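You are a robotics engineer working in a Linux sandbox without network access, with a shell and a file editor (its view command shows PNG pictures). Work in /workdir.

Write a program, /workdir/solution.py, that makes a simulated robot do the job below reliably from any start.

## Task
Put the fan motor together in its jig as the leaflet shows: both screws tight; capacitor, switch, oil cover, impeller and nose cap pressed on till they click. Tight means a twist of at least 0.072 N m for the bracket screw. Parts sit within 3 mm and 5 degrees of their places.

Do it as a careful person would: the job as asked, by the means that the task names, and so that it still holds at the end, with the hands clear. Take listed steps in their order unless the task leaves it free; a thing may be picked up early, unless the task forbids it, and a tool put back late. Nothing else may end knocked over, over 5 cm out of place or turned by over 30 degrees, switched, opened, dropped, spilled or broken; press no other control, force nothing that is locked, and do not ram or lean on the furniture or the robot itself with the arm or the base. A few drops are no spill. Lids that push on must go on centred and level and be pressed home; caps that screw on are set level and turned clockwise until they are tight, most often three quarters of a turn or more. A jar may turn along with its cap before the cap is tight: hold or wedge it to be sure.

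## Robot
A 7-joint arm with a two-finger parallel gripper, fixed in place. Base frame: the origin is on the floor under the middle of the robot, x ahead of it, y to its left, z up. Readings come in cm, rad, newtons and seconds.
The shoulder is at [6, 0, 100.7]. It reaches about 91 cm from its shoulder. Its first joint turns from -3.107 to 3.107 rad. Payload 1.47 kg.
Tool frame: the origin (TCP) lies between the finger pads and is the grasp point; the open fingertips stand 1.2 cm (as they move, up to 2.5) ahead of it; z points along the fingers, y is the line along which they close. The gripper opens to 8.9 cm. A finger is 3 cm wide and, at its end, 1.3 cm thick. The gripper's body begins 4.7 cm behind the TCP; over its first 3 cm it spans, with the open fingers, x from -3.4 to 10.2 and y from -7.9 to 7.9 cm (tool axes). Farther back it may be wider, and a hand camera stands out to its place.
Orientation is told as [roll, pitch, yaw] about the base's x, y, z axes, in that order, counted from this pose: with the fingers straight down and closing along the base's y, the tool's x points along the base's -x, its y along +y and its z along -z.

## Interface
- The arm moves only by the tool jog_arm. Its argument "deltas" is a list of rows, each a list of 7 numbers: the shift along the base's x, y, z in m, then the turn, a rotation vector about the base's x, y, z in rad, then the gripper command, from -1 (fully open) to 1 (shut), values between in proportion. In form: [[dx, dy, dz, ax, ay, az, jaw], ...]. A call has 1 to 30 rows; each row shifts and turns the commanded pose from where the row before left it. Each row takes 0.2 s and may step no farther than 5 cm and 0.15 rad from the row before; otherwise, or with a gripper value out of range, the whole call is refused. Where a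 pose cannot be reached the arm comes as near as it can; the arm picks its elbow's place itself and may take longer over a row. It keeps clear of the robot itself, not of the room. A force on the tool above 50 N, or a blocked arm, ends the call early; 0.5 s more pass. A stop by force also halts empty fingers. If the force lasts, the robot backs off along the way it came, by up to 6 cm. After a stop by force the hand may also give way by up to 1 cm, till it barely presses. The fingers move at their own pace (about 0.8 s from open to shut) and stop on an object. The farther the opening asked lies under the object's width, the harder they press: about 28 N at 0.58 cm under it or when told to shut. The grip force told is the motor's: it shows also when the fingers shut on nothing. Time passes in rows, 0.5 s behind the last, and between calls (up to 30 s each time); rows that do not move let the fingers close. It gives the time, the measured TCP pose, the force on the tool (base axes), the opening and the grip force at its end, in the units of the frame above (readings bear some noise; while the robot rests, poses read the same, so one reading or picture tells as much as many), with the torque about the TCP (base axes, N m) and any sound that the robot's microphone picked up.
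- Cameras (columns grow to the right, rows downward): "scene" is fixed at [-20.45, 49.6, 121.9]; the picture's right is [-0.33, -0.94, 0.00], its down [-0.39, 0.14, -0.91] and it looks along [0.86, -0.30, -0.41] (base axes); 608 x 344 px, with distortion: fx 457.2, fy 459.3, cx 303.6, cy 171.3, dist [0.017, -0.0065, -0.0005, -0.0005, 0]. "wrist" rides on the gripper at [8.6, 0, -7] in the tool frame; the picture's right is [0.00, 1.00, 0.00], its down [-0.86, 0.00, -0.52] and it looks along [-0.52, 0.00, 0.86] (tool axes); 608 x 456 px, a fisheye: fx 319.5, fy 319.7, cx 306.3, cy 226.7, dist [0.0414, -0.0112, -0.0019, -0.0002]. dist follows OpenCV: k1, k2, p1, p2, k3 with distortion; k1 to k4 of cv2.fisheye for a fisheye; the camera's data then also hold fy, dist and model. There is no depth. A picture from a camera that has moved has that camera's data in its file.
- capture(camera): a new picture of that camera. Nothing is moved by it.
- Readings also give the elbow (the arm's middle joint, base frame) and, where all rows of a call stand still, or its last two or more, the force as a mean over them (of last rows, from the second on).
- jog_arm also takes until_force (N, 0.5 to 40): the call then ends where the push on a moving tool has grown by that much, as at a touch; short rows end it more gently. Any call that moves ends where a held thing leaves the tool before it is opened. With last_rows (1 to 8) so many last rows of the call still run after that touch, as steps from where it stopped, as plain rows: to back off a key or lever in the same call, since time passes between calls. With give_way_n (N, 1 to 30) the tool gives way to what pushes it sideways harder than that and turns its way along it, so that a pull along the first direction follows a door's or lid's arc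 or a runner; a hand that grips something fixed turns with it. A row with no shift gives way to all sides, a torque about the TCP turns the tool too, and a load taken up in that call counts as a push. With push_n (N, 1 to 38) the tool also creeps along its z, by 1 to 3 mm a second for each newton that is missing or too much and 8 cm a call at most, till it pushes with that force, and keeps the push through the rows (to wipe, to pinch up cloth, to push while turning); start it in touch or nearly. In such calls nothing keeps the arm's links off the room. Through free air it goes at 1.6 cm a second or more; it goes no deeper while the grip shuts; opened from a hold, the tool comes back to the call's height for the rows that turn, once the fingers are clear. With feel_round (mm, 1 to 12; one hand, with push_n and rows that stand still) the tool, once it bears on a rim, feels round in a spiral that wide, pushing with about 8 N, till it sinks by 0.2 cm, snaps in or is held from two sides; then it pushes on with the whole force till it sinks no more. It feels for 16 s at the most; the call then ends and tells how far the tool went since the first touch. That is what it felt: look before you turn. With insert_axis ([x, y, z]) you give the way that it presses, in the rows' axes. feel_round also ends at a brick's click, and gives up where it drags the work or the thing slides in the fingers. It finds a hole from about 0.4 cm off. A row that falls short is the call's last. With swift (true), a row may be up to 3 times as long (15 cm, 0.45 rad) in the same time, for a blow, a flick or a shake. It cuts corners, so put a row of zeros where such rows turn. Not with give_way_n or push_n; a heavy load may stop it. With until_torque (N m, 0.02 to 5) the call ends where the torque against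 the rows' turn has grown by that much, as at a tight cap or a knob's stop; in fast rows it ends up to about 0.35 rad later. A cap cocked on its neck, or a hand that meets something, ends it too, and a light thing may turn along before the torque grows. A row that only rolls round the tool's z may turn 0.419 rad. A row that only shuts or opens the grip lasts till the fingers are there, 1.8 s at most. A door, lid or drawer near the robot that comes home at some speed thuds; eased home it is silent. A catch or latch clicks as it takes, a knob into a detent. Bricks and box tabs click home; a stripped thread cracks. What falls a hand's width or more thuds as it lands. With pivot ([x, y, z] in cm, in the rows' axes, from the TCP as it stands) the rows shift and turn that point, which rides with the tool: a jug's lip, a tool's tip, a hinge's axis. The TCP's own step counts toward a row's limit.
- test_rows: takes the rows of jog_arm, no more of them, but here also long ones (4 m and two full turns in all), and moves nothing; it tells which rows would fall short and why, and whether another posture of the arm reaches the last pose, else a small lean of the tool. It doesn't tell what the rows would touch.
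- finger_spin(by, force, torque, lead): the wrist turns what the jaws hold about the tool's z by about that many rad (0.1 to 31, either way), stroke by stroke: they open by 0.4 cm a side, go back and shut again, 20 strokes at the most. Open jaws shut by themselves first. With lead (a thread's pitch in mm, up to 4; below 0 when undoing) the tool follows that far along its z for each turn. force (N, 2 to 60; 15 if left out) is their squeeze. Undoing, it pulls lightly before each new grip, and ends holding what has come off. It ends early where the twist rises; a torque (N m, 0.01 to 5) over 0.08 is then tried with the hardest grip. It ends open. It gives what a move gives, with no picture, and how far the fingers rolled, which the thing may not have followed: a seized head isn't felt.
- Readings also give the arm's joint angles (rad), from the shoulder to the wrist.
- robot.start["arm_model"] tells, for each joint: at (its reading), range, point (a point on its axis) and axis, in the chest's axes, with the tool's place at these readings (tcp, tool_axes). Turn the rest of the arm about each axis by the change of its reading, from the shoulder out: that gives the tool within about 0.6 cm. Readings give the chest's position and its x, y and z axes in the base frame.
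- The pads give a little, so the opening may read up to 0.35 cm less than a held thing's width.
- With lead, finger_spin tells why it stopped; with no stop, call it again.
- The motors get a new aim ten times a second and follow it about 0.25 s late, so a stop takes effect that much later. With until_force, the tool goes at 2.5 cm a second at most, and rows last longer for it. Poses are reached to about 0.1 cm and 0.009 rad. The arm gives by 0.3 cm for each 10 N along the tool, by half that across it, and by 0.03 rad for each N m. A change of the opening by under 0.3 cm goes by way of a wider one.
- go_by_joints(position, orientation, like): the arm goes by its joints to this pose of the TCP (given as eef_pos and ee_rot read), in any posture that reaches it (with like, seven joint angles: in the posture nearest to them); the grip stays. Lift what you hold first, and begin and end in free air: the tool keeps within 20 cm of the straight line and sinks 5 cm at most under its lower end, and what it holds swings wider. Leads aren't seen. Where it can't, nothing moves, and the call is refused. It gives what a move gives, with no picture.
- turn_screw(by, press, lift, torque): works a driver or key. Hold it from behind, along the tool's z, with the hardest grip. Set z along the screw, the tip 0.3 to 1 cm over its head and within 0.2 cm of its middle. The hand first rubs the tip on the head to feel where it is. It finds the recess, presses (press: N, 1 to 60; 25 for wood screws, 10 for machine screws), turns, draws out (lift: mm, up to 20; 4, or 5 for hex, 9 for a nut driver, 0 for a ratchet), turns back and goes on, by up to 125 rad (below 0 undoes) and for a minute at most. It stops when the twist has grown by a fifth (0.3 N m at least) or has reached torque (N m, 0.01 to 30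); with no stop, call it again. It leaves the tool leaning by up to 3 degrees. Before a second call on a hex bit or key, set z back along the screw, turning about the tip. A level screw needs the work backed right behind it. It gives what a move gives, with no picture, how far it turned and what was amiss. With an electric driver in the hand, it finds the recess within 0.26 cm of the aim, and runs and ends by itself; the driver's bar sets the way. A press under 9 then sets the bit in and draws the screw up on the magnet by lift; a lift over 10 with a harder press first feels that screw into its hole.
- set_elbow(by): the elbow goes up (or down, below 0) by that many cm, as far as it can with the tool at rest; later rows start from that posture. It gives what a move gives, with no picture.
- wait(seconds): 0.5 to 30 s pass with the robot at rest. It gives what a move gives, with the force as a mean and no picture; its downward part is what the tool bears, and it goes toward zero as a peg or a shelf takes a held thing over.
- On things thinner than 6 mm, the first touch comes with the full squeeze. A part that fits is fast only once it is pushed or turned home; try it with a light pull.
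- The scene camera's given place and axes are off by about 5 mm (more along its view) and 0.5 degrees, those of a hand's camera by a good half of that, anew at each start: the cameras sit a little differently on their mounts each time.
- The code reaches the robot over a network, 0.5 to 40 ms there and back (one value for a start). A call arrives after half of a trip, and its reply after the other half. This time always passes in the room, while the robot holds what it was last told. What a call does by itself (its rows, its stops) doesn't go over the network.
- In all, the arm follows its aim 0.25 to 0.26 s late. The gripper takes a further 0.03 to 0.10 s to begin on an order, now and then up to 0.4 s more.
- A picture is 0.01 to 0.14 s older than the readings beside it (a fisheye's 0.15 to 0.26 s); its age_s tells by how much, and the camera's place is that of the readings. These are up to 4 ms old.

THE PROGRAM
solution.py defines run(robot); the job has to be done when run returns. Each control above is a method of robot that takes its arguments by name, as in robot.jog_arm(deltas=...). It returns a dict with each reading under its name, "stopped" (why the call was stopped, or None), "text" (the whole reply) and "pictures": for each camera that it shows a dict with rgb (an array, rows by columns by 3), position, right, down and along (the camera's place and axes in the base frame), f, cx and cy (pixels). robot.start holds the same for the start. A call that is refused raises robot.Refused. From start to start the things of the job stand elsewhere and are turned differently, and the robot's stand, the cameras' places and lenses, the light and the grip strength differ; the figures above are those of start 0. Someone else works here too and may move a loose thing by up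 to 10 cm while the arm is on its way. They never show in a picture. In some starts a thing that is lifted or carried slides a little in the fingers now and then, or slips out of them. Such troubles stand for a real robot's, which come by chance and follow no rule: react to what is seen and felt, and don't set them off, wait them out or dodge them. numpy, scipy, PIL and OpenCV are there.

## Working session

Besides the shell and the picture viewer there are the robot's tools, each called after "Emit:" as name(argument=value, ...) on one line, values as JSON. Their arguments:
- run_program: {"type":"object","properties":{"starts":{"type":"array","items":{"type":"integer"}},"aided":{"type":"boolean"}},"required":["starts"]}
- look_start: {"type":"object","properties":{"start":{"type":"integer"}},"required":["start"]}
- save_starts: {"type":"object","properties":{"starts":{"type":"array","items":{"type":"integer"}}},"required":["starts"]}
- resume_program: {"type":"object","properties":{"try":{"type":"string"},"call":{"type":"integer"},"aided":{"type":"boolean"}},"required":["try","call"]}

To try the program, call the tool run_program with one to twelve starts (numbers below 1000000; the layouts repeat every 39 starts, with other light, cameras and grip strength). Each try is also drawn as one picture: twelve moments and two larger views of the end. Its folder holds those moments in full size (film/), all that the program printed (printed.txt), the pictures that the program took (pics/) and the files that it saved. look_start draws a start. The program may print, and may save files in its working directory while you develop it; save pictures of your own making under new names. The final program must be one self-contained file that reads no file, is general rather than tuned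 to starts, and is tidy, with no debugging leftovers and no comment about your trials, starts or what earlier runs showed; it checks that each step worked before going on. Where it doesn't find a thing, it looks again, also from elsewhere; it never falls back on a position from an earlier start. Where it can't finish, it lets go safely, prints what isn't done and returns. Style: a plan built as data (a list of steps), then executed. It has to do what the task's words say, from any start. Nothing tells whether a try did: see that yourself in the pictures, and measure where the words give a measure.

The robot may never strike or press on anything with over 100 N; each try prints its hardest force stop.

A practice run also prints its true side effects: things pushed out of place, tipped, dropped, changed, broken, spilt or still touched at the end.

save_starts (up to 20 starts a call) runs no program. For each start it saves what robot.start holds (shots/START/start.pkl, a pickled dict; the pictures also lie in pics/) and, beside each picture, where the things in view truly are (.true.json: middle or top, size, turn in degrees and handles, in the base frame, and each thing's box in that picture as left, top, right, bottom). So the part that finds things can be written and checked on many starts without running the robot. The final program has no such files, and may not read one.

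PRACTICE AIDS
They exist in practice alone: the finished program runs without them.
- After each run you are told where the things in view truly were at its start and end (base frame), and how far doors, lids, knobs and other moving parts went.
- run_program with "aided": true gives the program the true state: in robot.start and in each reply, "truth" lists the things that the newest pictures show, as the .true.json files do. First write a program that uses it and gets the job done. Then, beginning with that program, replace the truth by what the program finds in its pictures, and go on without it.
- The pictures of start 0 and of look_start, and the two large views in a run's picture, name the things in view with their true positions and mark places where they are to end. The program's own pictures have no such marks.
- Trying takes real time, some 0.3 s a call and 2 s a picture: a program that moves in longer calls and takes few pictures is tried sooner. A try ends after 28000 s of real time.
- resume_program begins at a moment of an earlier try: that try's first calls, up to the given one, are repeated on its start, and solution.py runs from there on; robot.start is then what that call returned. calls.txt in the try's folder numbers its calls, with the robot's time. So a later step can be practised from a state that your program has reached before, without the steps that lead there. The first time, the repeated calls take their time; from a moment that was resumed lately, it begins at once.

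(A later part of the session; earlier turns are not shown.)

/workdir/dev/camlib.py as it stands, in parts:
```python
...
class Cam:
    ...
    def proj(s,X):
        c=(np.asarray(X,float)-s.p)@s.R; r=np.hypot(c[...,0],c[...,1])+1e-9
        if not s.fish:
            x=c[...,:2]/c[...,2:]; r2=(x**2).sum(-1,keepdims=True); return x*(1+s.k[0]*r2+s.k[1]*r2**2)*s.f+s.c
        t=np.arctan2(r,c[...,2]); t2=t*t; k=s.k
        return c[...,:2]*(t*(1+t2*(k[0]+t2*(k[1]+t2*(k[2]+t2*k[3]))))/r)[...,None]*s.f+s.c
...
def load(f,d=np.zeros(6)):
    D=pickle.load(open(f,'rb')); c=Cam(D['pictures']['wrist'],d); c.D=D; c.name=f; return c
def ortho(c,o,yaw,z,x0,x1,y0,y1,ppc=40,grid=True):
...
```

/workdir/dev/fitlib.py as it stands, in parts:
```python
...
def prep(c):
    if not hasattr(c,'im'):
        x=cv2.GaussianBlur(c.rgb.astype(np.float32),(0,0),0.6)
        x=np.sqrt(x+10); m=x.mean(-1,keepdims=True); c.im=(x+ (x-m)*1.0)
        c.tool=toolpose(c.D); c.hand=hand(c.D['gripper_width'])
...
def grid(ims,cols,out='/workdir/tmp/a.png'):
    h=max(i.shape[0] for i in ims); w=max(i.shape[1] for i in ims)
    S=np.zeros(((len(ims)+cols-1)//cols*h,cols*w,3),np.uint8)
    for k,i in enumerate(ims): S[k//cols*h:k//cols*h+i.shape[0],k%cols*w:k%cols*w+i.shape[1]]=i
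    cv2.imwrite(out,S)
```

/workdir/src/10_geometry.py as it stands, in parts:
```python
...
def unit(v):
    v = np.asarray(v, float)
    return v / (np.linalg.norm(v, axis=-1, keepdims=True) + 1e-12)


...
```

View /workdir/start0/pics/000_scene.png

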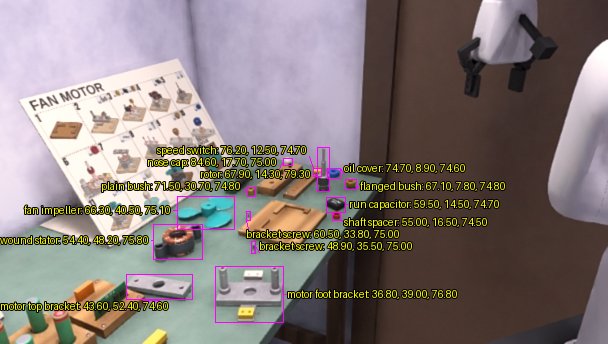

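```bash
cd /workdir; cat dev/fit1.py dev/fit2.py; cat tools_caps.py tools_sheet.py; ls runs; ls shots/3 shots/3/pics; cat shots/3/pics/000_scene.true.json | head -60
```

```text
exec(open('/workdir/dev/fitlib.py').read())
def dots(hx,hy,e,h,r=0.26): return [(sx*(hx-e),sy*(hy-e),r,0,h+.02) for sx in(1,-1) for sy in (1,-1)]
def jig(hx,hy,h,rh,xi,xo,y0,y1,y2,y3,g,sx,e):
    B=[(-hx,hx,-hy,hy,0,h)]
    for s in (1,-1):
        for a,b,c,d in ((g,xo,y2,y3),(xi,xo,y0,y2),(sx,xi,y0,y1)): B.append((*sorted((s*a,s*b)),c,d,h,rh))
    return Shape(B,bores=dots(hx,hy,e,h))
def holder(hx,hy,h,x1,r1,x2,x3,pr,ph,e):
    return Shape([(-hx,hx,-hy,hy,0,h)],[(x2,0,pr,h,ph),(x3,0,pr,h,ph)],[(x1,0,r1,0,h)]+dots(hx,hy,e,h))
def strip(hx,hy,h,x1,s1,x2,s2,r,e):
    return Shape([(-hx,hx,-hy,hy,0,h)],[],[(x,0,r,0,h) for x in (x1-s1,x1+s1,x2-s2,x2+s2)]+dots(hx,hy,e,h))
B=pose([39.6,32,74],yaw=-45*DEG)
def O(name,make,T,dof=(0,1,5),free=None,**dims): return dict(name=name,make=make,T=T,dof=list(dof),dims=dims,free=list(dims) if free is None else free)
objs=[O('jig',jig,B@pose([.1,-1.4,0]),hx=6.9,hy=6.4,h=1.2,rh=1.7,xi=5.1,xo=5.9,y0=-3.4,y1=-2.6,y2=2.1,y3=2.9,g=1.4,sx=4.1,e=.6),
O('holder',holder,B@pose([17.3,8.4,0]),hx=7.3,hy=2.2,h=2.0,x1=-4.4,r1=.55,x2=.6,x3=4.7,pr=.35,ph=2.9,e=.6),
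O('strip',strip,B@pose([16.3,2.9,0]),hx=5.9,hy=1.5,h=1.2,x1=-2.7,s1=.7,x2=3.2,s2=.5,r=.22,e=.6)]
objs[0]['free'].remove('h')
files=sorted(glob.glob('runs/007_start3/cap*.pkl'))+sorted(glob.glob('runs/006_start3/cap*.pkl'))[:14]
cams=[load(f) for f in files]
if __name__=='__main__':
    fr=[o['free'] for o in objs]
    for o in objs: o['free']=[]
    d=bundle(objs,cams,np.zeros(6),[6,5,4,4,3],spacing=.5)
    for o,f in zip(objs,fr): o['free']=f
    d=bundle(objs,cams,d,[3,3,2,2,2,1.5,1,1,1],spacing=.4)
    report(objs,B)
    pickle.dump((d,[(o['T'],o['dims']) for o in objs]),open('tmp/fit1.pkl','wb'))
    grid([overlay(cams[i],s=2)[:760,100:1100] for i in (32,33,35,39)],2)
exec(open('/workdir/dev/fit1.py').read().split("if __name__")[0])
d,st=pickle.load(open('tmp/fit1.pkl','rb'))
for o,(T,dm) in zip(objs,st): o['T']=T;o['dims']=dm;o['free']=[];o['dof']=[]; o['maxd']=22
def foot(hx,hy,h,px,ra,rb,ca,cb,ch,ph,br,hr,wt,wy,th,ww,wy0,wy1,wh,yt,yy,yw,yy0,yy1,yh,wp,yp,pr):
    return Shape([(-hx,hx,-hy,hy,0,h),(-wt,wt,wy,-hy,0,th),(-ww,ww,wy0,wy1,th,wh),(-yt,yt,hy,yy,0,th),(-yw,yw,yy0,yy1,th,yh)],
      [(px,0,ra,ch,ph),(-px,0,rb,ch,ph),(px,0,ca,h,ch),(-px,0,cb,h,ch)],
      [(0,0,br,.3,h),(px,0,hr,4,ph),(-px,0,hr,4,ph)]+[(s*wp,(wy0+wy1)/2,pr,.6,wh) for s in(1,-1)]+[(s*yp,(yy0+yy1)/2,pr,.6,yh) for s in(1,-1)])
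def tube(r,ri,h): return Shape([],[(0,0,r,0,h)],[(0,0,ri,0,h)])
def flanged(r,r0,ri,h0,h): return Shape([],[(0,0,r,h0,h),(0,0,r0,0,h0)],[(0,0,ri,0,h)])
def stator(r,ri,z0,z1,ex,ea,eb,ia,ib,e0,e1,cr,h):
    return Shape([],[(0,0,r,z0,z1),(ex,0,ea,e0,e1),(-ex,0,eb,e0,e1)],[(0,0,ri,z0,z1),(ex,0,ia,e0,e1),(-ex,0,ib,e0,e1)])
def rotor(r0,z0,r,z1,r1,z2,r2,h): return Shape([],[(0,0,r0,0,z0),(0,0,r,z0,z1),(0,0,r1,z1,z2),(0,0,r2,z2,h)])
def top(hx,hy,z0,h,br,px,ra,rb): return Shape([(-hx,hx,-hy,hy,z0,h)],[],[(0,0,br,z0,h),(px,0,ra,z0,h),(-px,0,rb,z0,h)])
def plug(hx,hy,z0,z1,ps,pr,kr=0,h=0): return Shape([(-hx,hx,-hy,hy,z0,z1)],[(ps,0,pr,0,z0),(-ps,0,pr,0,z0)]+([(0,0,kr,z1,h)] if kr else []))
def screw(r0,z0,r,h): return Shape([],[(0,0,r0,0,z0),(0,0,r,z0,h)])
def nose(r,z0,bz,br): return Shape([],[(0,0,r,0,z0)],balls=[(bz,br)])
def P(x,y,yaw): return pose([x,y,74],yaw=yaw*DEG)
def lying(c,yaw,s=1): 
    T=pose(c,turn(EX*s*np.pi/2),yaw*DEG); return shifted(T,-T[:3,2]*1.6)
new=[O('foot',foot,P(17.2,47.7,44),hx=5,hy=2.2,h=1.2,px=3.9,ra=.55,rb=.55,ca=.8,cb=.8,ch=1.7,ph=5.6,br=.95,hr=.25,wt=1.6,wy=-5.6,th=.5,ww=1.5,wy0=-5.3,wy1=-3.7,wh=1.3,yt=1.15,yy=5.4,yw=1.1,yy0=3.6,yy1=5.2,yh=1.3,wp=.7,yp=.5,pr=.2),
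O('plain',tube,P(29.6,41,0),(0,1),r=.9,ri=.55,h=1.6),
O('stator',stator,P(32.5,52.1,-18),r=2.8,ri=1.55,z0=.5,z1=3.1,ex=3.9,ea=1,eb=1,ia=.7,ib=.7,e0=.5,e1=3.1,cr=2.2,h=3.6),
O('rotor',rotor,P(47.1,28,0),(0,1),r0=.45,z0=1.6,r=1.35,z1=4,r1=.5,z2=7.3,r2=.32,h=10.6),
O('spacer',tube,P(46.1,13.2,0),(0,1),r=.8,ri=.55,h=1.0),
O('top',top,P(38.8,58.9,121),hx=5,hy=1.5,z0=.5,h=1.3,br=.9,px=3.9,ra=.35,rb=.35),
O('flanged',flanged,P(55.9,13.9,0),(0,1),r=1.25,r0=.85,ri=.55,h0=.8,h=1.7),
O('cap',plug,lying([51.7,33,74.7],50+180),hx=1.7,hy=.7,z0=.7,z1=3.2,ps=.7,pr=.1),
O('switch',plug,lying([48.4,18.5,74.75],45+180,-1),hx=1.,hy=.75,z0=.7,z1=2.7,ps=.5,pr=.1,kr=.3,h=3.2),
O('screw',screw,P(45.1,51.7,0),(0,1),r0=.22,z0=1.6,r=.45,h=2.0),
O('oil',tube,P(66.8,21.5,0),(0,1),r=1.6,ri=.55,h=1.2),
O('hub',tube,P(48.7,44,0),(0,1),r=1.5,ri=.35,h=2.2),
O('nose',nose,P(41.8,15.9,0),(0,1),r=1.1,z0=1.0,bz=1.0,br=1.1)]
for o in new:
    o['maxd']=24
    if o['name']=='cap':
        o['T']=lying([51.7,33,74.7],50)
    if o['name']=='switch':
        o['T']=lying([48.4,18.5,74.75],45,-1)
objs+=new
def show(names,n=3,s=3,half=(100,80),out='tmp/a.png'):
    ims=[]
    for o in objs:
        if o['name'] not in names: continue
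        ctr=apply(o['T'],[0,0,1.5 if o['name']!='rotor' else 5])
        cs=sorted(cams,key=lambda c: np.linalg.norm(c.p-ctr)*(1+(np.linalg.norm(c.proj(ctr)-c.c)/200)**2))
        ims+=[overlay(c,ctr,half,s) for c in cs[:n]]
    grid(ims,n,out)
if __name__=='__main__':
    fr=[o['free'] for o in objs]
    for o in objs: o['free']=[]
    d=bundle(objs,cams,d,[3,3,2],spacing=.2,fitcam=False)
    for o,f in zip(objs,fr): o['free']=f
    d=bundle(objs,cams,d,[3,3,2,2,2,1.5,1,1,1],spacing=.2,fitcam=False)
    report(objs[3:])
    pickle.dump((d,[(o['T'],o['dims']) for o in objs]),open('tmp/fit2.pkl','wb'))
    show(['foot','stator','top'],half=(105,105)); show(['rotor','cap','switch','flanged','nose','screw'],n=4,s=4,half=(58,40),out='tmp/b.png')
import sys,pickle,cv2,numpy as np,os
def sheet(files,out,cols=2,scale=1.5,crop=None):
    ims=[]
    for f in files:
        d=pickle.load(open(f,'rb')); p=d['pictures'] if 'pictures' in d else {'w':d}
        i=list(p.values())[-1]['rgb'][:,:,::-1].copy()
        if crop: i=i[crop[1]:crop[3],crop[0]:crop[2]]
        i=cv2.resize(i,None,fx=scale,fy=scale,interpolation=cv2.INTER_CUBIC)
        cv2.putText(i,os.path.basename(f),(3,14),0,0.5,(0,255,255),1); ims.append(i)
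    h=max(i.shape[0] for i in ims); w=max(i.shape[1] for i in ims)
    S=np.zeros(((len(ims)+cols-1)//cols*h,cols*w,3),np.uint8)
    for k,i in enumerate(ims): S[k//cols*h:k//cols*h+i.shape[0],k%cols*w:k%cols*w+i.shape[1]]=i
    cv2.imwrite(out,S)
if __name__=='__main__':
    crop=None if sys.argv[4]=='-' else tuple(map(int,sys.argv[4].split(',')))
    sheet(sys.argv[5:],sys.argv[1],int(sys.argv[2]),float(sys.argv[3]),crop)
import sys, cv2, numpy as np
def sheet(paths, out, cols=3, scale=1.0, labels=None):
    ims=[cv2.imread(p) for p in paths]
    ims=[cv2.resize(i,None,fx=scale,fy=scale,interpolation=cv2.INTER_AREA if scale<1 else cv2.INTER_CUBIC) for i in ims]
    h=max(i.shape[0] for i in ims); w=max(i.shape[1] for i in ims)
    rows=(len(ims)+cols-1)//cols
    S=np.zeros((rows*h,cols*w,3),np.uint8)
    for k,i in enumerate(ims):
        i=i.copy()
        cv2.putText(i,labels[k] if labels else paths[k][-30:],(3,14),0,0.45,(0,255,255),1)
        S[k//cols*h:k//cols*h+i.shape[0],k%cols*w:k%cols*w+i.shape[1]]=i
    cv2.imwrite(out,S)
if __name__=='__main__':
    sheet(sys.argv[4:],sys.argv[1],int(sys.argv[2]),float(sys.argv[3]))
002_start1
004_start3
005_start3
006_start3
007_start3
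008_start3
009_start3
010_start3
011_start3
012_start3
013_start3
014_start3
015_start3
016_start3
017_start3
018_start3
019_start3
020_start3
021_start3
022_start3
023_start3
024_start3
025_start0
025_start1
025_start2
025_start3
025_start4
025_start5
026_start3
027_start3
shots/3:
pics
start.pkl

shots/3/pics:
000_scene.json
000_scene.png
000_scene.true.json
000_wrist.json
000_wrist.png
000_wrist.true.json
{"time_s": 0.0, "things": [{"name": "motor foot bracket", "centre": [17.2, 47.7, 76.8], "size": [10.0, 11.0, 5.6], "yaw": 44.0, "tilt": 0, "foot_top_z": [74.0, 79.6], "box": [211, 265, 284, 331]}, {"name": "plain bush", "centre": [29.6, 41.0, 74.8], "size": [1.8, 1.8, 1.6], "yaw": -93.0, "tilt": 0, "foot_top_z": [74.0, 75.6], "box": [267, 248, 277, 261]}, {"name": "wound stator", "centre": [32.5, 52.1, 75.8], "size": [9.9, 5.6, 3.6], "yaw": -18.0, "tilt": 0, "foot_top_z": [74.0, 77.6], "box": [188, 233, 222, 272]}, {"name": "rotor", "centre": [47.1, 28.0, 79.3], "size": [2.7, 2.7, 10.6], "yaw": 175.0, "tilt": 0, "foot_top_z": [74.0, 84.6], "box": [305, 163, 317, 208]}, {"name": "shaft spacer", "centre": [46.1, 13.2, 74.5], "size": [1.6, 1.6, 1.0], "yaw": 61.0, "tilt": 0, "foot_top_z": [74.0, 75.0], "box": [372, 197, 379, 204]}, {"name": "motor top bracket", "centre": [38.8, 58.9, 74.6], "size": [10.0, 3.0, 1.3], "yaw": 121.0, "tilt": 0, "foot_top_z": [74.0, 75.3], "box": [134, 231, 192, 260]}, {"name": "flanged bush", "centre": [55.9, 13.9, 74.8], "size": [2.5, 2.5, 1.7], "yaw": 103.0, "tilt": 0, "foot_top_z": [74.0, 75.7], "box": [350, 179, 360, 189]}, {"name": "run capacitor", "centre": [51.7, 33.0, 74.7], "size": [3.4, 1.4, 3.2], "yaw": 50.0, "tilt": 90, "foot_top_z": [74.0, 75.4], "box": [275, 195, 293, 207]}, {"name": "bracket screw", "centre": [45.1, 51.7, 75.0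], "size": [0.9, 0.9, 2.0], "yaw": 1.0, "tilt": 0, "foot_top_z": [74.0, 76.0], "box": [198, 219, 203, 229]}, {"name": "speed switch", "centre": [48.4, 18.5, 74.7], "size": [2.0, 1.5, 3.2], "yaw": 45.0, "tilt": 90, "foot_top_z": [74.0, 75.5], "box": [344, 194, 355, 204]}, {"name": "oil cover", "centre": [66.8, 21.5, 74.6], "size": [3.2, 3.2, 1.2], "yaw": -51.0, "tilt": 0, "foot_top_z": [74.0, 75.2], "box": [305, 170, 317, 176]}, {"name": "fan impeller", "centre": [48.7, 44.0, 75.1], "size": [11.6, 12.3, 2.2], "yaw": -45.0, "tilt": 0, "foot_top_z": [74.0, 76.2], "box": [203, 201, 260, 230]}, {"name": "nose cap", "centre": [41.8, 15.9, 75.0], "size": [2.2, 2.2, 2.1], "yaw": 18.0, "tilt": 0, "foot_top_z": [74.0, 76.1], "box": [367, 203, 377, 214]}, {"name": "green cross screwdriver", "centre": [64.5, 31.6, 75.5], "size": [20.4, 3.4, 3.1], "yaw": -45.0, "tilt": 0, "foot_top_z": [74.0, 77.1], "handles": [[60.5, 35.6, 75.5]], "box": [248, 169, 296, 196]}, {"name": "leaflet", "centre": [63.8, 53.8, 87.3], "size": [42.0, 19.3, 26.5], "yaw": -46.0, "tilt": 0, "foot_top_z": [74.0, 100.5], "box": [68, 68, 268, 242]}]}
```

```bash
cd /workdir; ls runs/006_start3/*.pkl | wc -l; ls runs/007_start3/*.pkl | wc -l; ls runs/008_start3/*.pkl runs/011_start3/*.pkl runs/017_start3/*.pkl runs/026_start3/*.pkl runs/027_start3/*.pkl | tr '\n' ' '; python tools_caps.py tmp/a.png 3 1.0 - $(ls runs/006_start3/cap*.pkl | head -9)
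```

```text
53
46
runs/008_start3/cap001_hand.pkl runs/008_start3/cap002_hand.pkl runs/008_start3/cap003_hand.pkl runs/008_start3/cap004_hand.pkl runs/008_start3/cap005_hand.pkl runs/008_start3/cap006_hand.pkl runs/008_start3/cap007_hand.pkl runs/008_start3/cap008_hand.pkl runs/008_start3/cap009_top.pkl runs/008_start3/cap010_top.pkl runs/008_start3/cap011_stator.pkl runs/008_start3/cap012_stator.pkl runs/008_start3/cap013_imp.pkl runs/008_start3/cap014_imp.pkl runs/008_start3/cap015_rotor.pkl runs/008_start3/cap016_rotor.pkl runs/008_start3/cap017_flanged.pkl runs/008_start3/cap018_foot.pkl runs/008_start3/cap019_foot.pkl runs/008_start3/cap020_wall.pkl runs/008_start3/cap021_wall.pkl runs/008_start3/cap022_wall.pkl runs/008_start3/cap023_wall.pkl runs/008_start3/cap024_leaf.pkl runs/008_start3/cap025_leaf.pkl runs/008_start3/cap026_leaf.pkl runs/011_start3/cap001foot.pkl runs/011_start3/cap002.pkl runs/011_start3/cap003plain.pkl runs/011_start3/cap004.pkl runs/011_start3/cap005.pkl runs/011_start3/cap006stator.pkl runs/011_start3/cap007.pkl runs/011_start3/cap008.pkl runs/011_start3/cap009rotor.pkl runs/011_start3/cap010.pkl runs/011_start3/cap011.pkl runs/011_start3/cap012spacer.pkl runs/011_start3/cap013.pkl runs/011_start3/cap014.pkl runs/011_start3/cap015top.pkl runs/011_start3/cap016.pkl runs/011_start3/cap017.pkl runs/011_start3/cap018screw.pkl runs/011_start3/cap019.pkl runs/017_start3/cap001.pkl runs/017_start3/cap002.pkl runs/017_start3/cap003.pkl runs/017_start3/cap004.pkl runs/017_start3/cap005.pkl runs/017_start3/cap006.pkl runs/017_start3/cap007.pkl runs/017_start3/cap008.pkl runs/017_start3/cap009.pkl runs/026_start3/cap001.pkl runs/026_start3/cap002.pkl runs/026_start3/cap003fl.pkl runs/026_start3/cap004.pkl runs/026_start3/cap005.pkl runs/026_start3/cap006.pkl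 runs/026_start3/cap007oil.pkl runs/026_start3/cap008.pkl runs/026_start3/cap009imp.pkl runs/026_start3/cap010.pkl runs/026_start3/cap011.pkl runs/026_start3/cap012imp.pkl runs/026_start3/cap013.pkl runs/026_start3/cap014.pkl runs/026_start3/cap015.pkl runs/026_start3/cap016nose.pkl runs/027_start3/cap001.pkl runs/027_start3/cap002fl.pkl runs/027_start3/cap003.pkl runs/027_start3/cap004.pkl runs/027_start3/cap005.pkl runs/027_start3/cap006.pkl runs/027_start3/cap007oil.pkl runs/027_start3/cap008.pkl runs/027_start3/cap009imp.pkl runs/027_start3/cap010.pkl runs/027_start3/cap011.pkl runs/027_start3/cap012.pkl runs/027_start3/cap013imp.pkl runs/027_start3/cap014.pkl runs/027_start3/cap015.pkl runs/027_start3/cap016.pkl runs/027_start3/cap017nose.pkl 
```

View /workdir/tmp/a.png

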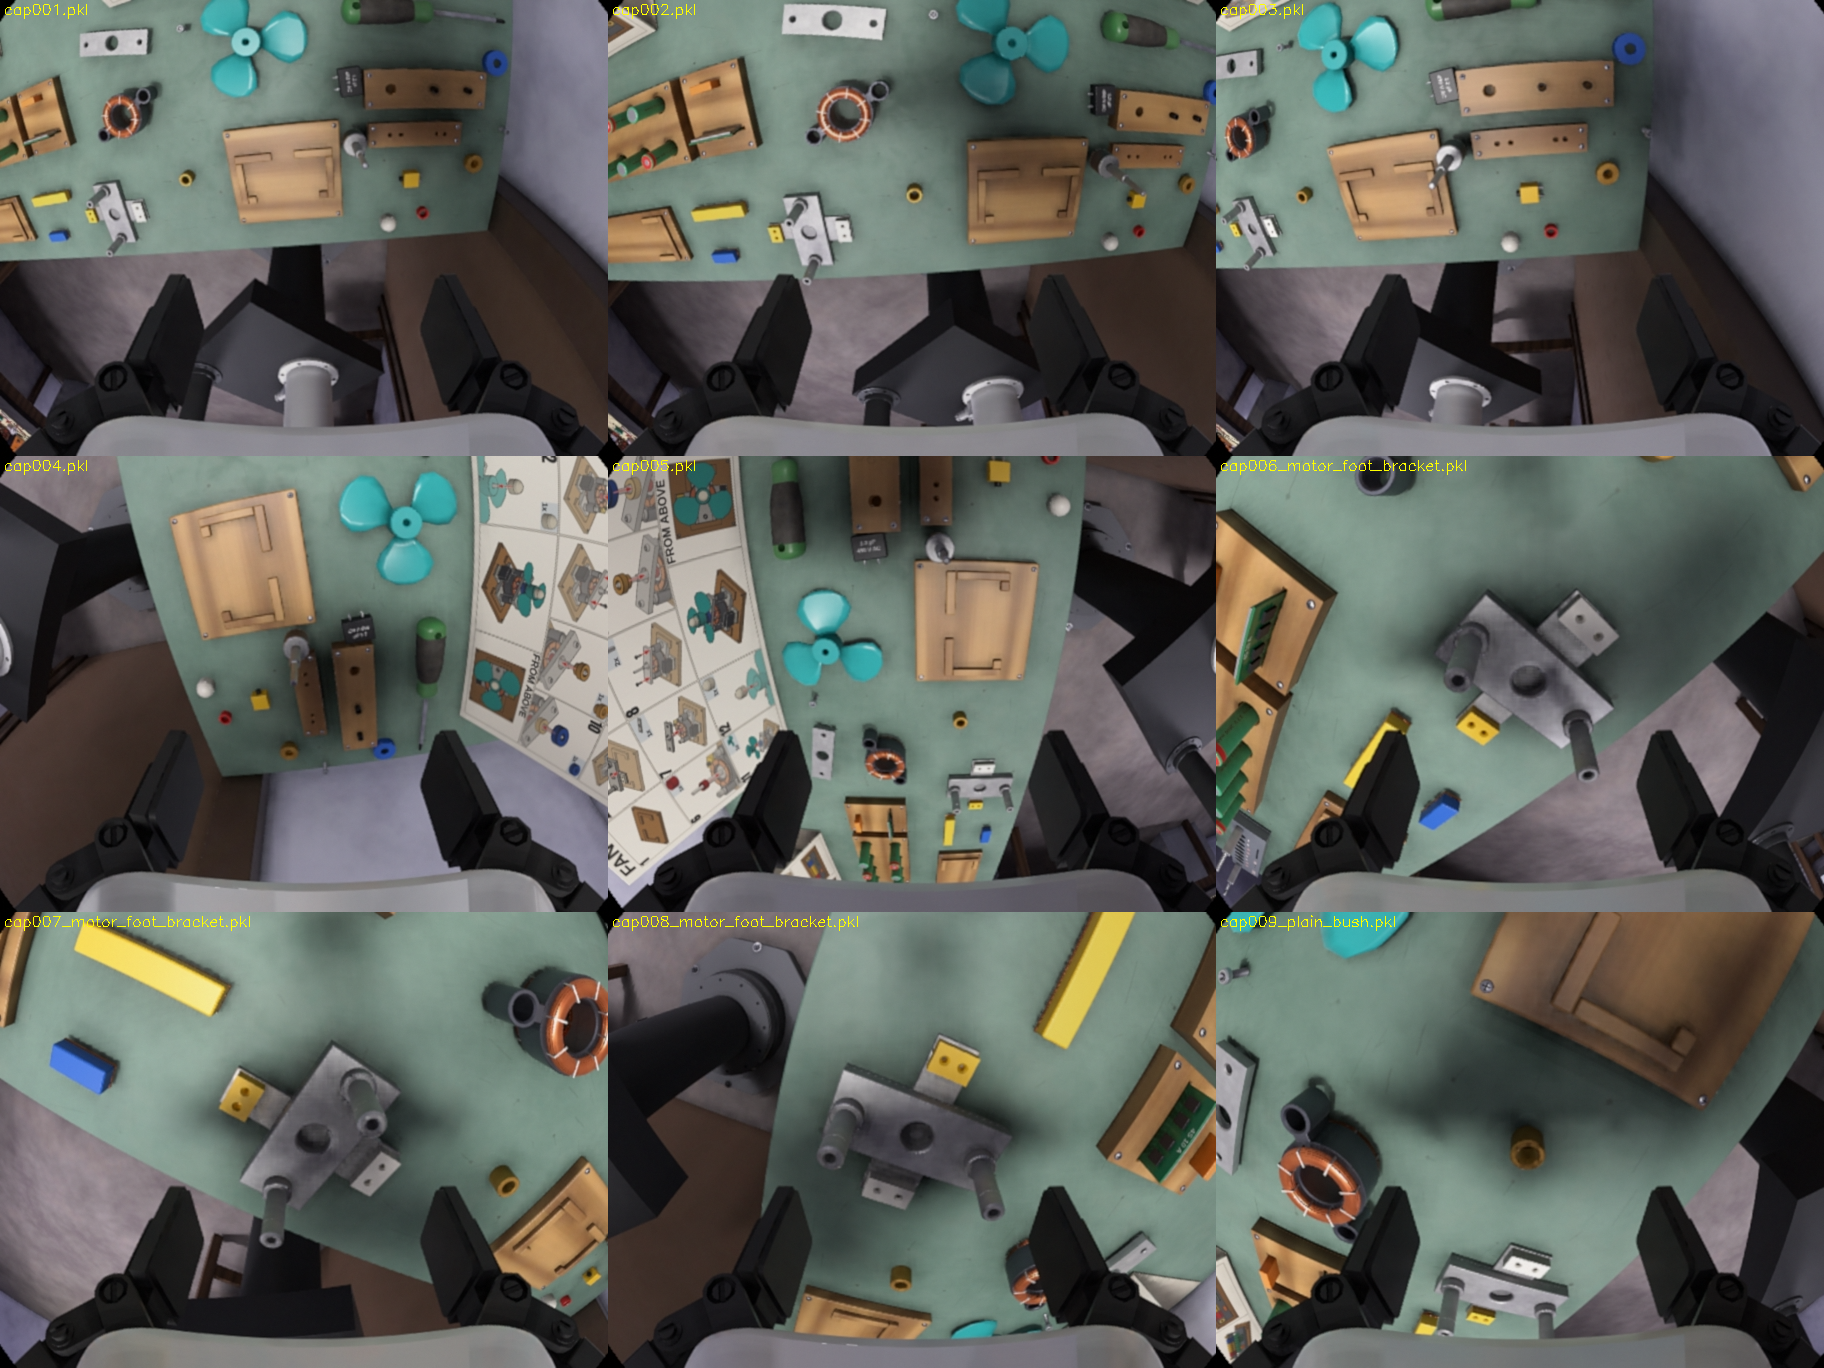

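```bash
cd /workdir; python -c "
import pickle,numpy as np
np.set_printoptions(suppress=True,precision=3)
s=pickle.load(open('shots/3/start.pkl','rb'))
print(s.keys())
m=s['arm_model']
for k in m: print(k,np.array(m[k]))
print(s['chest position'],s['chest axes'])
p=s['pictures']['wrist']; print({k:v for k,v in p.items() if k!='rgb'})
for i in range(0,39,4):
    s=pickle.load(open(f'shots/{i}/start.pkl','rb')); print(i,s['chest position'],s['eef_pos'],s['ee_rot'],s['joint angles'])
"; ls runs/006_start3/*.pkl | grep -i -E 'imp|oil|nose'; python tools_caps.py tmp/a.png 3 1.5 100,60,520,380 runs/006_start3/*impeller*.pkl runs/008_start3/*imp*.pkl runs/027_start3/cap009imp.pkl
```

```text
dict_keys(['stopped', 'text', 'time', 'eef_pos', 'ee_rot', 'wrist_force', 'ft_torque', 'gripper_width', 'finger_force', 'joint angles', 'elbow', 'chest position', 'chest axes', 'pictures', 'arm_model'])
at [ 0.729 -0.221 -0.056  2.007 -0.013  1.355 -2.464]
range [[-3.054  3.054]
 [-2.025  2.059]
 [-3.054  3.054]
 [-0.052  3.159]
 [-3.054  3.054]
 [-1.658  3.107]
 [-3.054  3.054]]
point [[ 6.    0.    0.  ]
 [ 6.    0.    0.  ]
 [ 1.2  -4.29 28.58]
 [ 5.21 -1.1  29.74]
 [32.63 20.83 29.98]
 [32.63 20.83 29.98]
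 [38.56 25.59 20.28]]
axis [[ 0.     0.     1.   ]
 [-0.666  0.746  0.   ]
 [-0.164 -0.146  0.976]
 [-0.625  0.781  0.012]
 [ 0.761  0.612 -0.214]
 [-0.627  0.779 -0.   ]
 [ 0.    -0.    -1.   ]]
slides [False False False False False False False]
tcp [38.56 25.58  5.3 ]
tool_axes [[-1.  0. -0.]
 [ 0.  1. -0.]
 [ 0. -0. -1.]]
[0.01, 0.01, 100.69] [[1.0, -0.0002, 0.0], [0.0002, 1.0, 0.0], [0.0, 0.0, 1.0]]
{'position': array([ 29.89,  25.6 , 113.08]), 'right': array([0., 1., 0.]), 'down': array([ 0.856, -0.   ,  0.517]), 'along': array([ 0.517, -0.   , -0.856]), 'f': 319.5, 'cx': 306.3, 'cy': 226.7, 'fy': 319.7, 'dist': array([ 0.041, -0.011, -0.002, -0.   ]), 'model': 'fisheye', 'age_s': 0.252}
0 [0.03, 0.0, 100.72] [45.24, -9.73, 101.34] [0.0, 0.0, 0.0] [-0.731, -0.272, 0.438, 2.161, 0.122, 1.23, 2.793]
4 [0.01, -0.01, 100.69] [21.03, 39.68, 103.61] [0.0, 0.0, 0.0] [1.208, -0.185, 0.002, 2.04, 0.0, 1.286, -1.932]
8 [0.01, 0.0, 100.7] [46.55, 12.09, 99.99] [0.0, 0.0, 0.0] [1.686, -0.571, -1.161, 2.103, -0.536, 1.326, -2.407]
12 [0.0, -0.01, 100.7] [45.96, -5.45, 106.25] [0.0, 0.0, 0.0] [-0.665, -0.291, 0.456, 2.033, 0.129, 1.374, 2.89]
16 [0.02, 0.0, 100.71] [43.88, 25.41, 107.3] [0.0, 0.0, 0.0] [0.592, -0.079, -0.002, 1.826, 0.0, 1.395, -2.55]
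20 [-0.01, 0.01, 100.69] [45.5, 17.58, 107.11] [0.0, 0.0, 0.0] [1.709, -0.403, -1.068, 1.901, -0.353, 1.452, -2.421]
24 [-0.0, 0.0, 100.7] [36.94, 15.55, 103.35] [0.0, 0.0, 0.0] [1.098, -0.529, -0.506, 2.274, -0.253, 1.347, -2.431]
28 [0.0, -0.01, 100.7] [43.78, 21.7, 104.63] [0.0, 0.0, 0.0] [0.833, -0.155, -0.288, 1.974, -0.045, 1.316, -2.581]
32 [-0.01, -0.01, 100.72] [45.61, 27.76, 103.18] [0.0, 0.0, 0.0] [0.565, 0.016, 0.045, 1.836, 0.0, 1.29, -2.529]
36 [-0.01, -0.01, 100.69] [40.51, 34.79, 104.87] [0.0, 0.0, 0.0] [0.763, 0.035, 0.028, 1.765, -0.002, 1.34, -2.351]
runs/006_start3/cap036_oil_cover.pkl
runs/006_start3/cap037_oil_cover.pkl
runs/006_start3/cap038_oil_cover.pkl
runs/006_start3/cap039_fan_impeller.pkl
runs/006_start3/cap040_fan_impeller.pkl
runs/006_start3/cap041_fan_impeller.pkl
runs/006_start3/cap042_nose_cap.pkl
runs/006_start3/cap043_nose_cap.pkl
runs/006_start3/cap044_nose_cap.pkl
```

View /workdir/tmp/a.png

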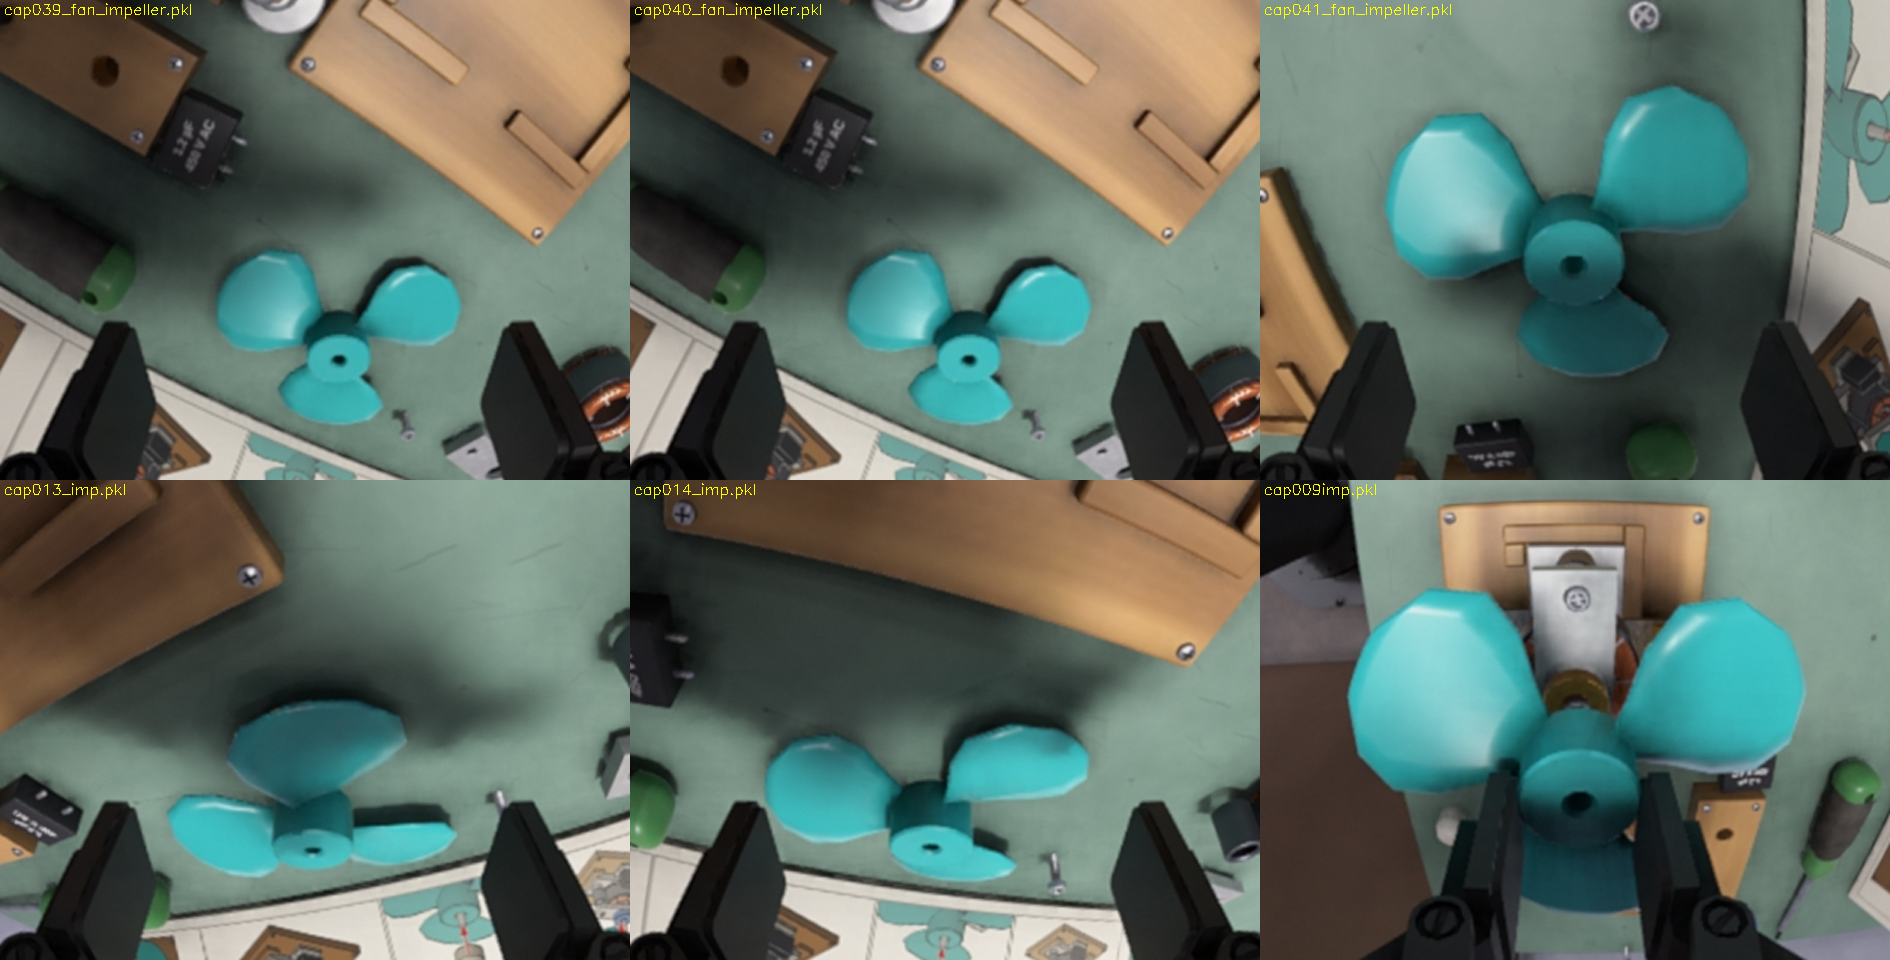

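```bash
cd /workdir; cat > dev/fit3.py <<'E'
exec(open('/workdir/dev/fit2.py').read().split("if __name__")[0])
d,st=pickle.load(open('tmp/fit2.pkl','rb'))
cams+=[load(f) for f in sorted(glob.glob('runs/006_start3/cap*.pkl'))[14:]+sorted(glob.glob('runs/008_start3/cap*.pkl'))[8:]]
for c in cams: c.set(d); prep(c)
ctr=np.array([48.8,44.07,75.5])
cs=[c for c in cams if np.linalg.norm(c.p-ctr)<30 and abs(c.proj(ctr)[0]-304)<230 and 60<c.proj(ctr)[1]<340]
if __name__=='__main__':
    print(len(cs))
    cs.sort(key=lambda c:-unit(c.p-ctr)[2])
    grid([ortho(c,ctr,-45*DEG,75.1,-7.5,7.5,-7.5,7.5,40) for c in cs[:6]],3)
    for c in cs: print(c.name,np.round(c.p-ctr,1))
E
python dev/fit3.py
```

```text
Traceback (most recent call last):
  File "/workdir/dev/fit3.py", line 1, in <module>
    exec(open('/workdir/dev/fit2.py').read().split("if __name__")[0])
    ~~~~^^^^^^^^^^^^^^^^^^^^^^^^^^^^^^^^^^^^^^^^^^^^^^^^^^^^^^^^^^^^^
  File "<string>", line 1
    exec(open('/workdir/dev/fit1.py').read().split("
                                                   ^
SyntaxError: unterminated string literal (detected at line 1)
```

View /workdir/tmp/a.png

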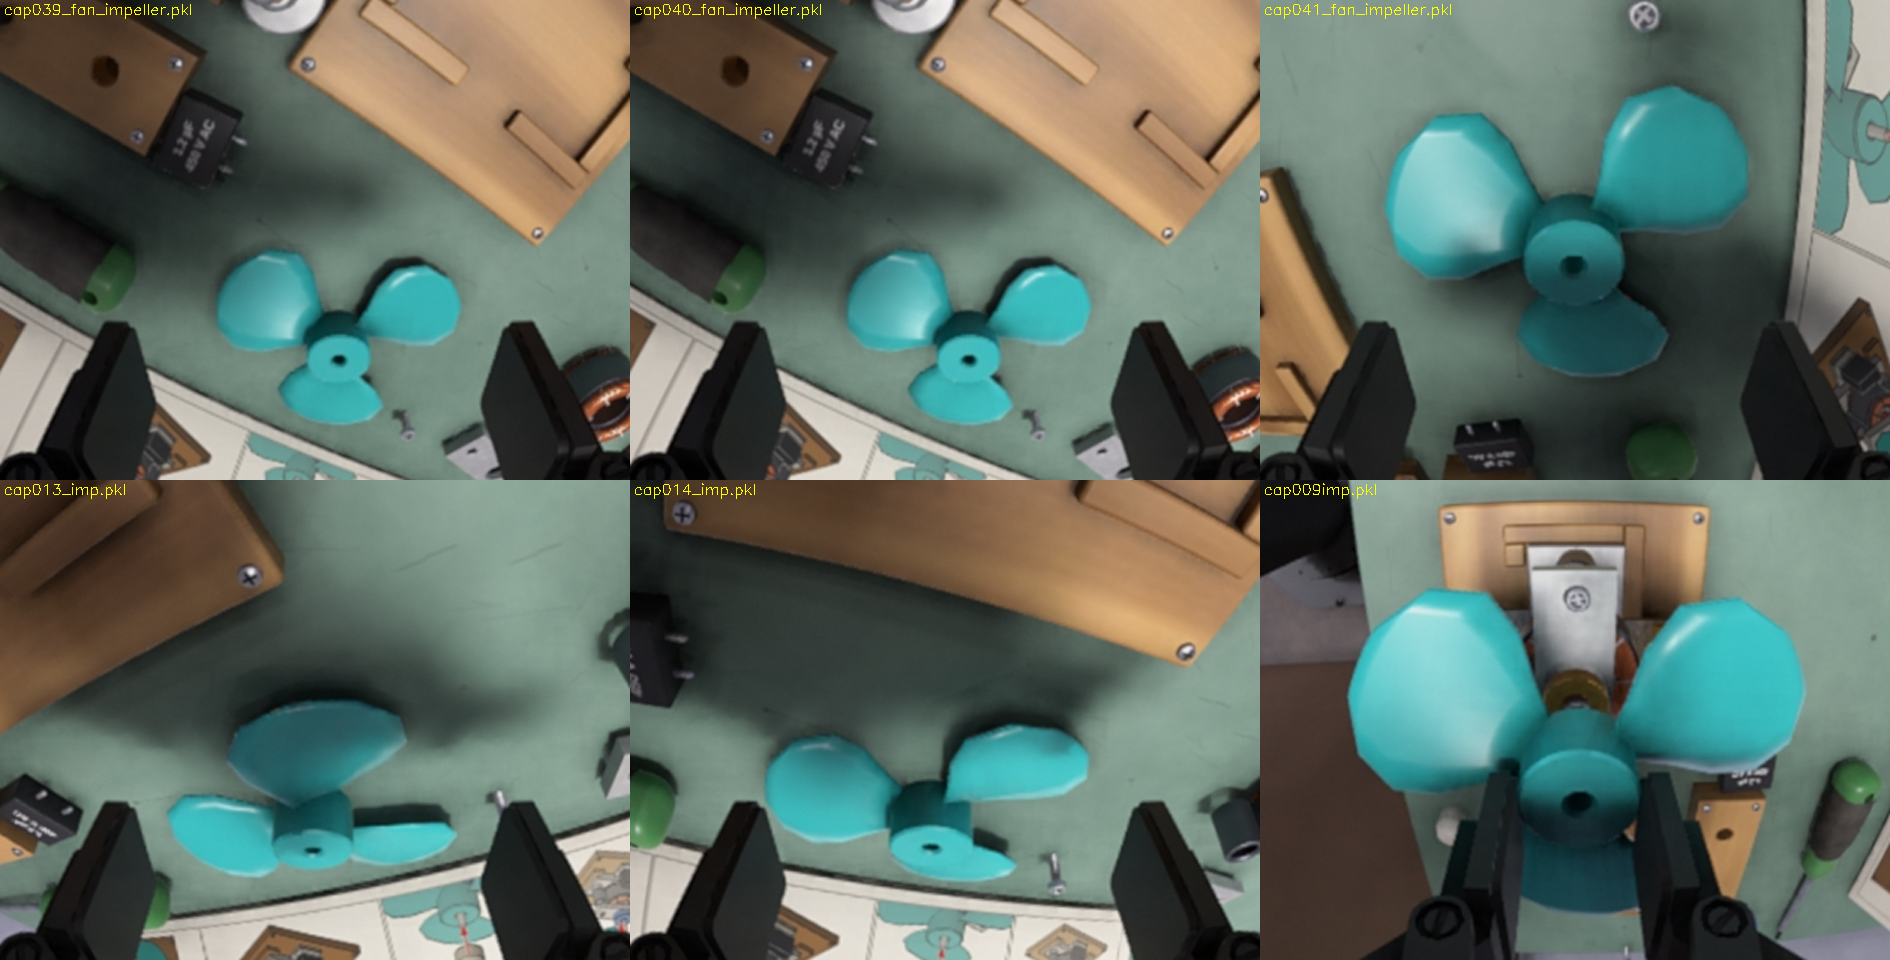

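```bash
cd /workdir; sed -i '1s/.*/exec(open("\/workdir\/dev\/fit2.py").read().rsplit("\\nif __name__",1)[0])/' dev/fit3.py; python dev/fit3.py
```

```text
44
runs/006_start3/cap030_bracket_screw.pkl [ 4.5  3.7 13.6]
runs/007_start3/cap027_fan_impeller.pkl [ 4.6  5.  12.6]
runs/007_start3/cap026_fan_impeller.pkl [ 2.4 -6.7 12.5]
runs/007_start3/cap015_run_capacitor.pkl [ 8.6 -6.7 18.9]
runs/007_start3/cap028_fan_impeller.pkl [-6.9  2.1 12.5]
runs/006_start3/cap041_fan_impeller.pkl [-5.7  7.1 13.4]
runs/006_start3/cap047_green_cross_screwdriver.pkl [ -2.6 -11.6  15.9]
runs/007_start3/cap004_rotor.pkl [ -7.9 -12.4  19.1]
runs/006_start3/cap017_rotor.pkl [-13.1  -9.   19.4]
runs/006_start3/cap040_fan_impeller.pkl [ -2.6 -15.7  18.3]
runs/006_start3/cap039_fan_impeller.pkl [ -2.6 -15.7  18.3]
runs/006_start3/cap053_holder.pkl [-12.3  -8.8  16.2]
runs/007_start3/cap034_jig.pkl [-15.5  -8.7  18.9]
runs/006_start3/cap018_shaft_spacer.pkl [-14.5 -10.3  18.7]
runs/006_start3/cap015_rotor.pkl [ -6.5 -17.9  20. ]
runs/006_start3/cap016_rotor.pkl [ -6.4 -18.   20.1]
runs/007_start3/cap014_run_capacitor.pkl [  4.6 -17.9  18.8]
runs/006_start3/cap050_jig.pkl [-14.8 -11.1  18.8]
runs/006_start3/cap024_flanged_bush.pkl [ -6.3 -18.1  19.4]
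runs/006_start3/cap019_shaft_spacer.pkl [-15.1  -9.9  18.2]
runs/007_start3/cap032_jig.pkl [ -6.2 -17.7  18.9]
runs/006_start3/cap052_holder.pkl [-13.  -12.6  17.6]
runs/006_start3/cap051_holder.pkl [-14.3 -12.1  18.1]
runs/006_start3/cap020_shaft_spacer.pkl [-16.   -9.2  17.7]
runs/007_start3/cap018_bracket_screw.pkl [ 0.5 13.4 12.7]
runs/006_start3/cap028_run_capacitor.pkl [ -3.9 -19.8  18.9]
runs/006_start3/cap025_flanged_bush.pkl [ -4.9 -19.7  18.9]
runs/006_start3/cap048_jig.pkl [ -6.4 -16.9  16.4]
runs/007_start3/cap019_bracket_screw.pkl [-10.6   9.1  12.7]
runs/006_start3/cap027_run_capacitor.pkl [ -4.3 -20.4  18.9]
runs/006_start3/cap031_bracket_screw.pkl [ 1.7 15.  13.3]
runs/006_start3/cap033_speed_switch.pkl [ -6.1 -21.3  19.1]
runs/006_start3/cap026_flanged_bush.pkl [-10.1 -18.7  18.2]
runs/006_start3/cap042_nose_cap.pkl [-11.8 -19.   19.1]
runs/006_start3/cap045_green_cross_screwdriver.pkl [ -2.4 -20.1  17.1]
runs/006_start3/cap038_oil_cover.pkl [ -7.4 -19.   17.1]
runs/006_start3/cap046_green_cross_screwdriver.pkl [ -2.4 -20.2  17.1]
runs/006_start3/cap049_jig.pkl [ -4.  -20.8  17.8]
runs/006_start3/cap034_speed_switch.pkl [ -5.8 -21.8  18.8]
runs/007_start3/cap002_rotor.pkl [ -0.5 -23.1  19. ]
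runs/008_start3/cap014_imp.pkl [ -8.5 -13.9   9.2]
runs/006_start3/cap022_motor_top_bracket.pkl [-5.7 22.9 13.3]
runs/008_start3/cap013_imp.pkl [-16.6  -4.5   9.2]
runs/008_start3/cap016_rotor.pkl [-17.3 -19.2  11.4]
```

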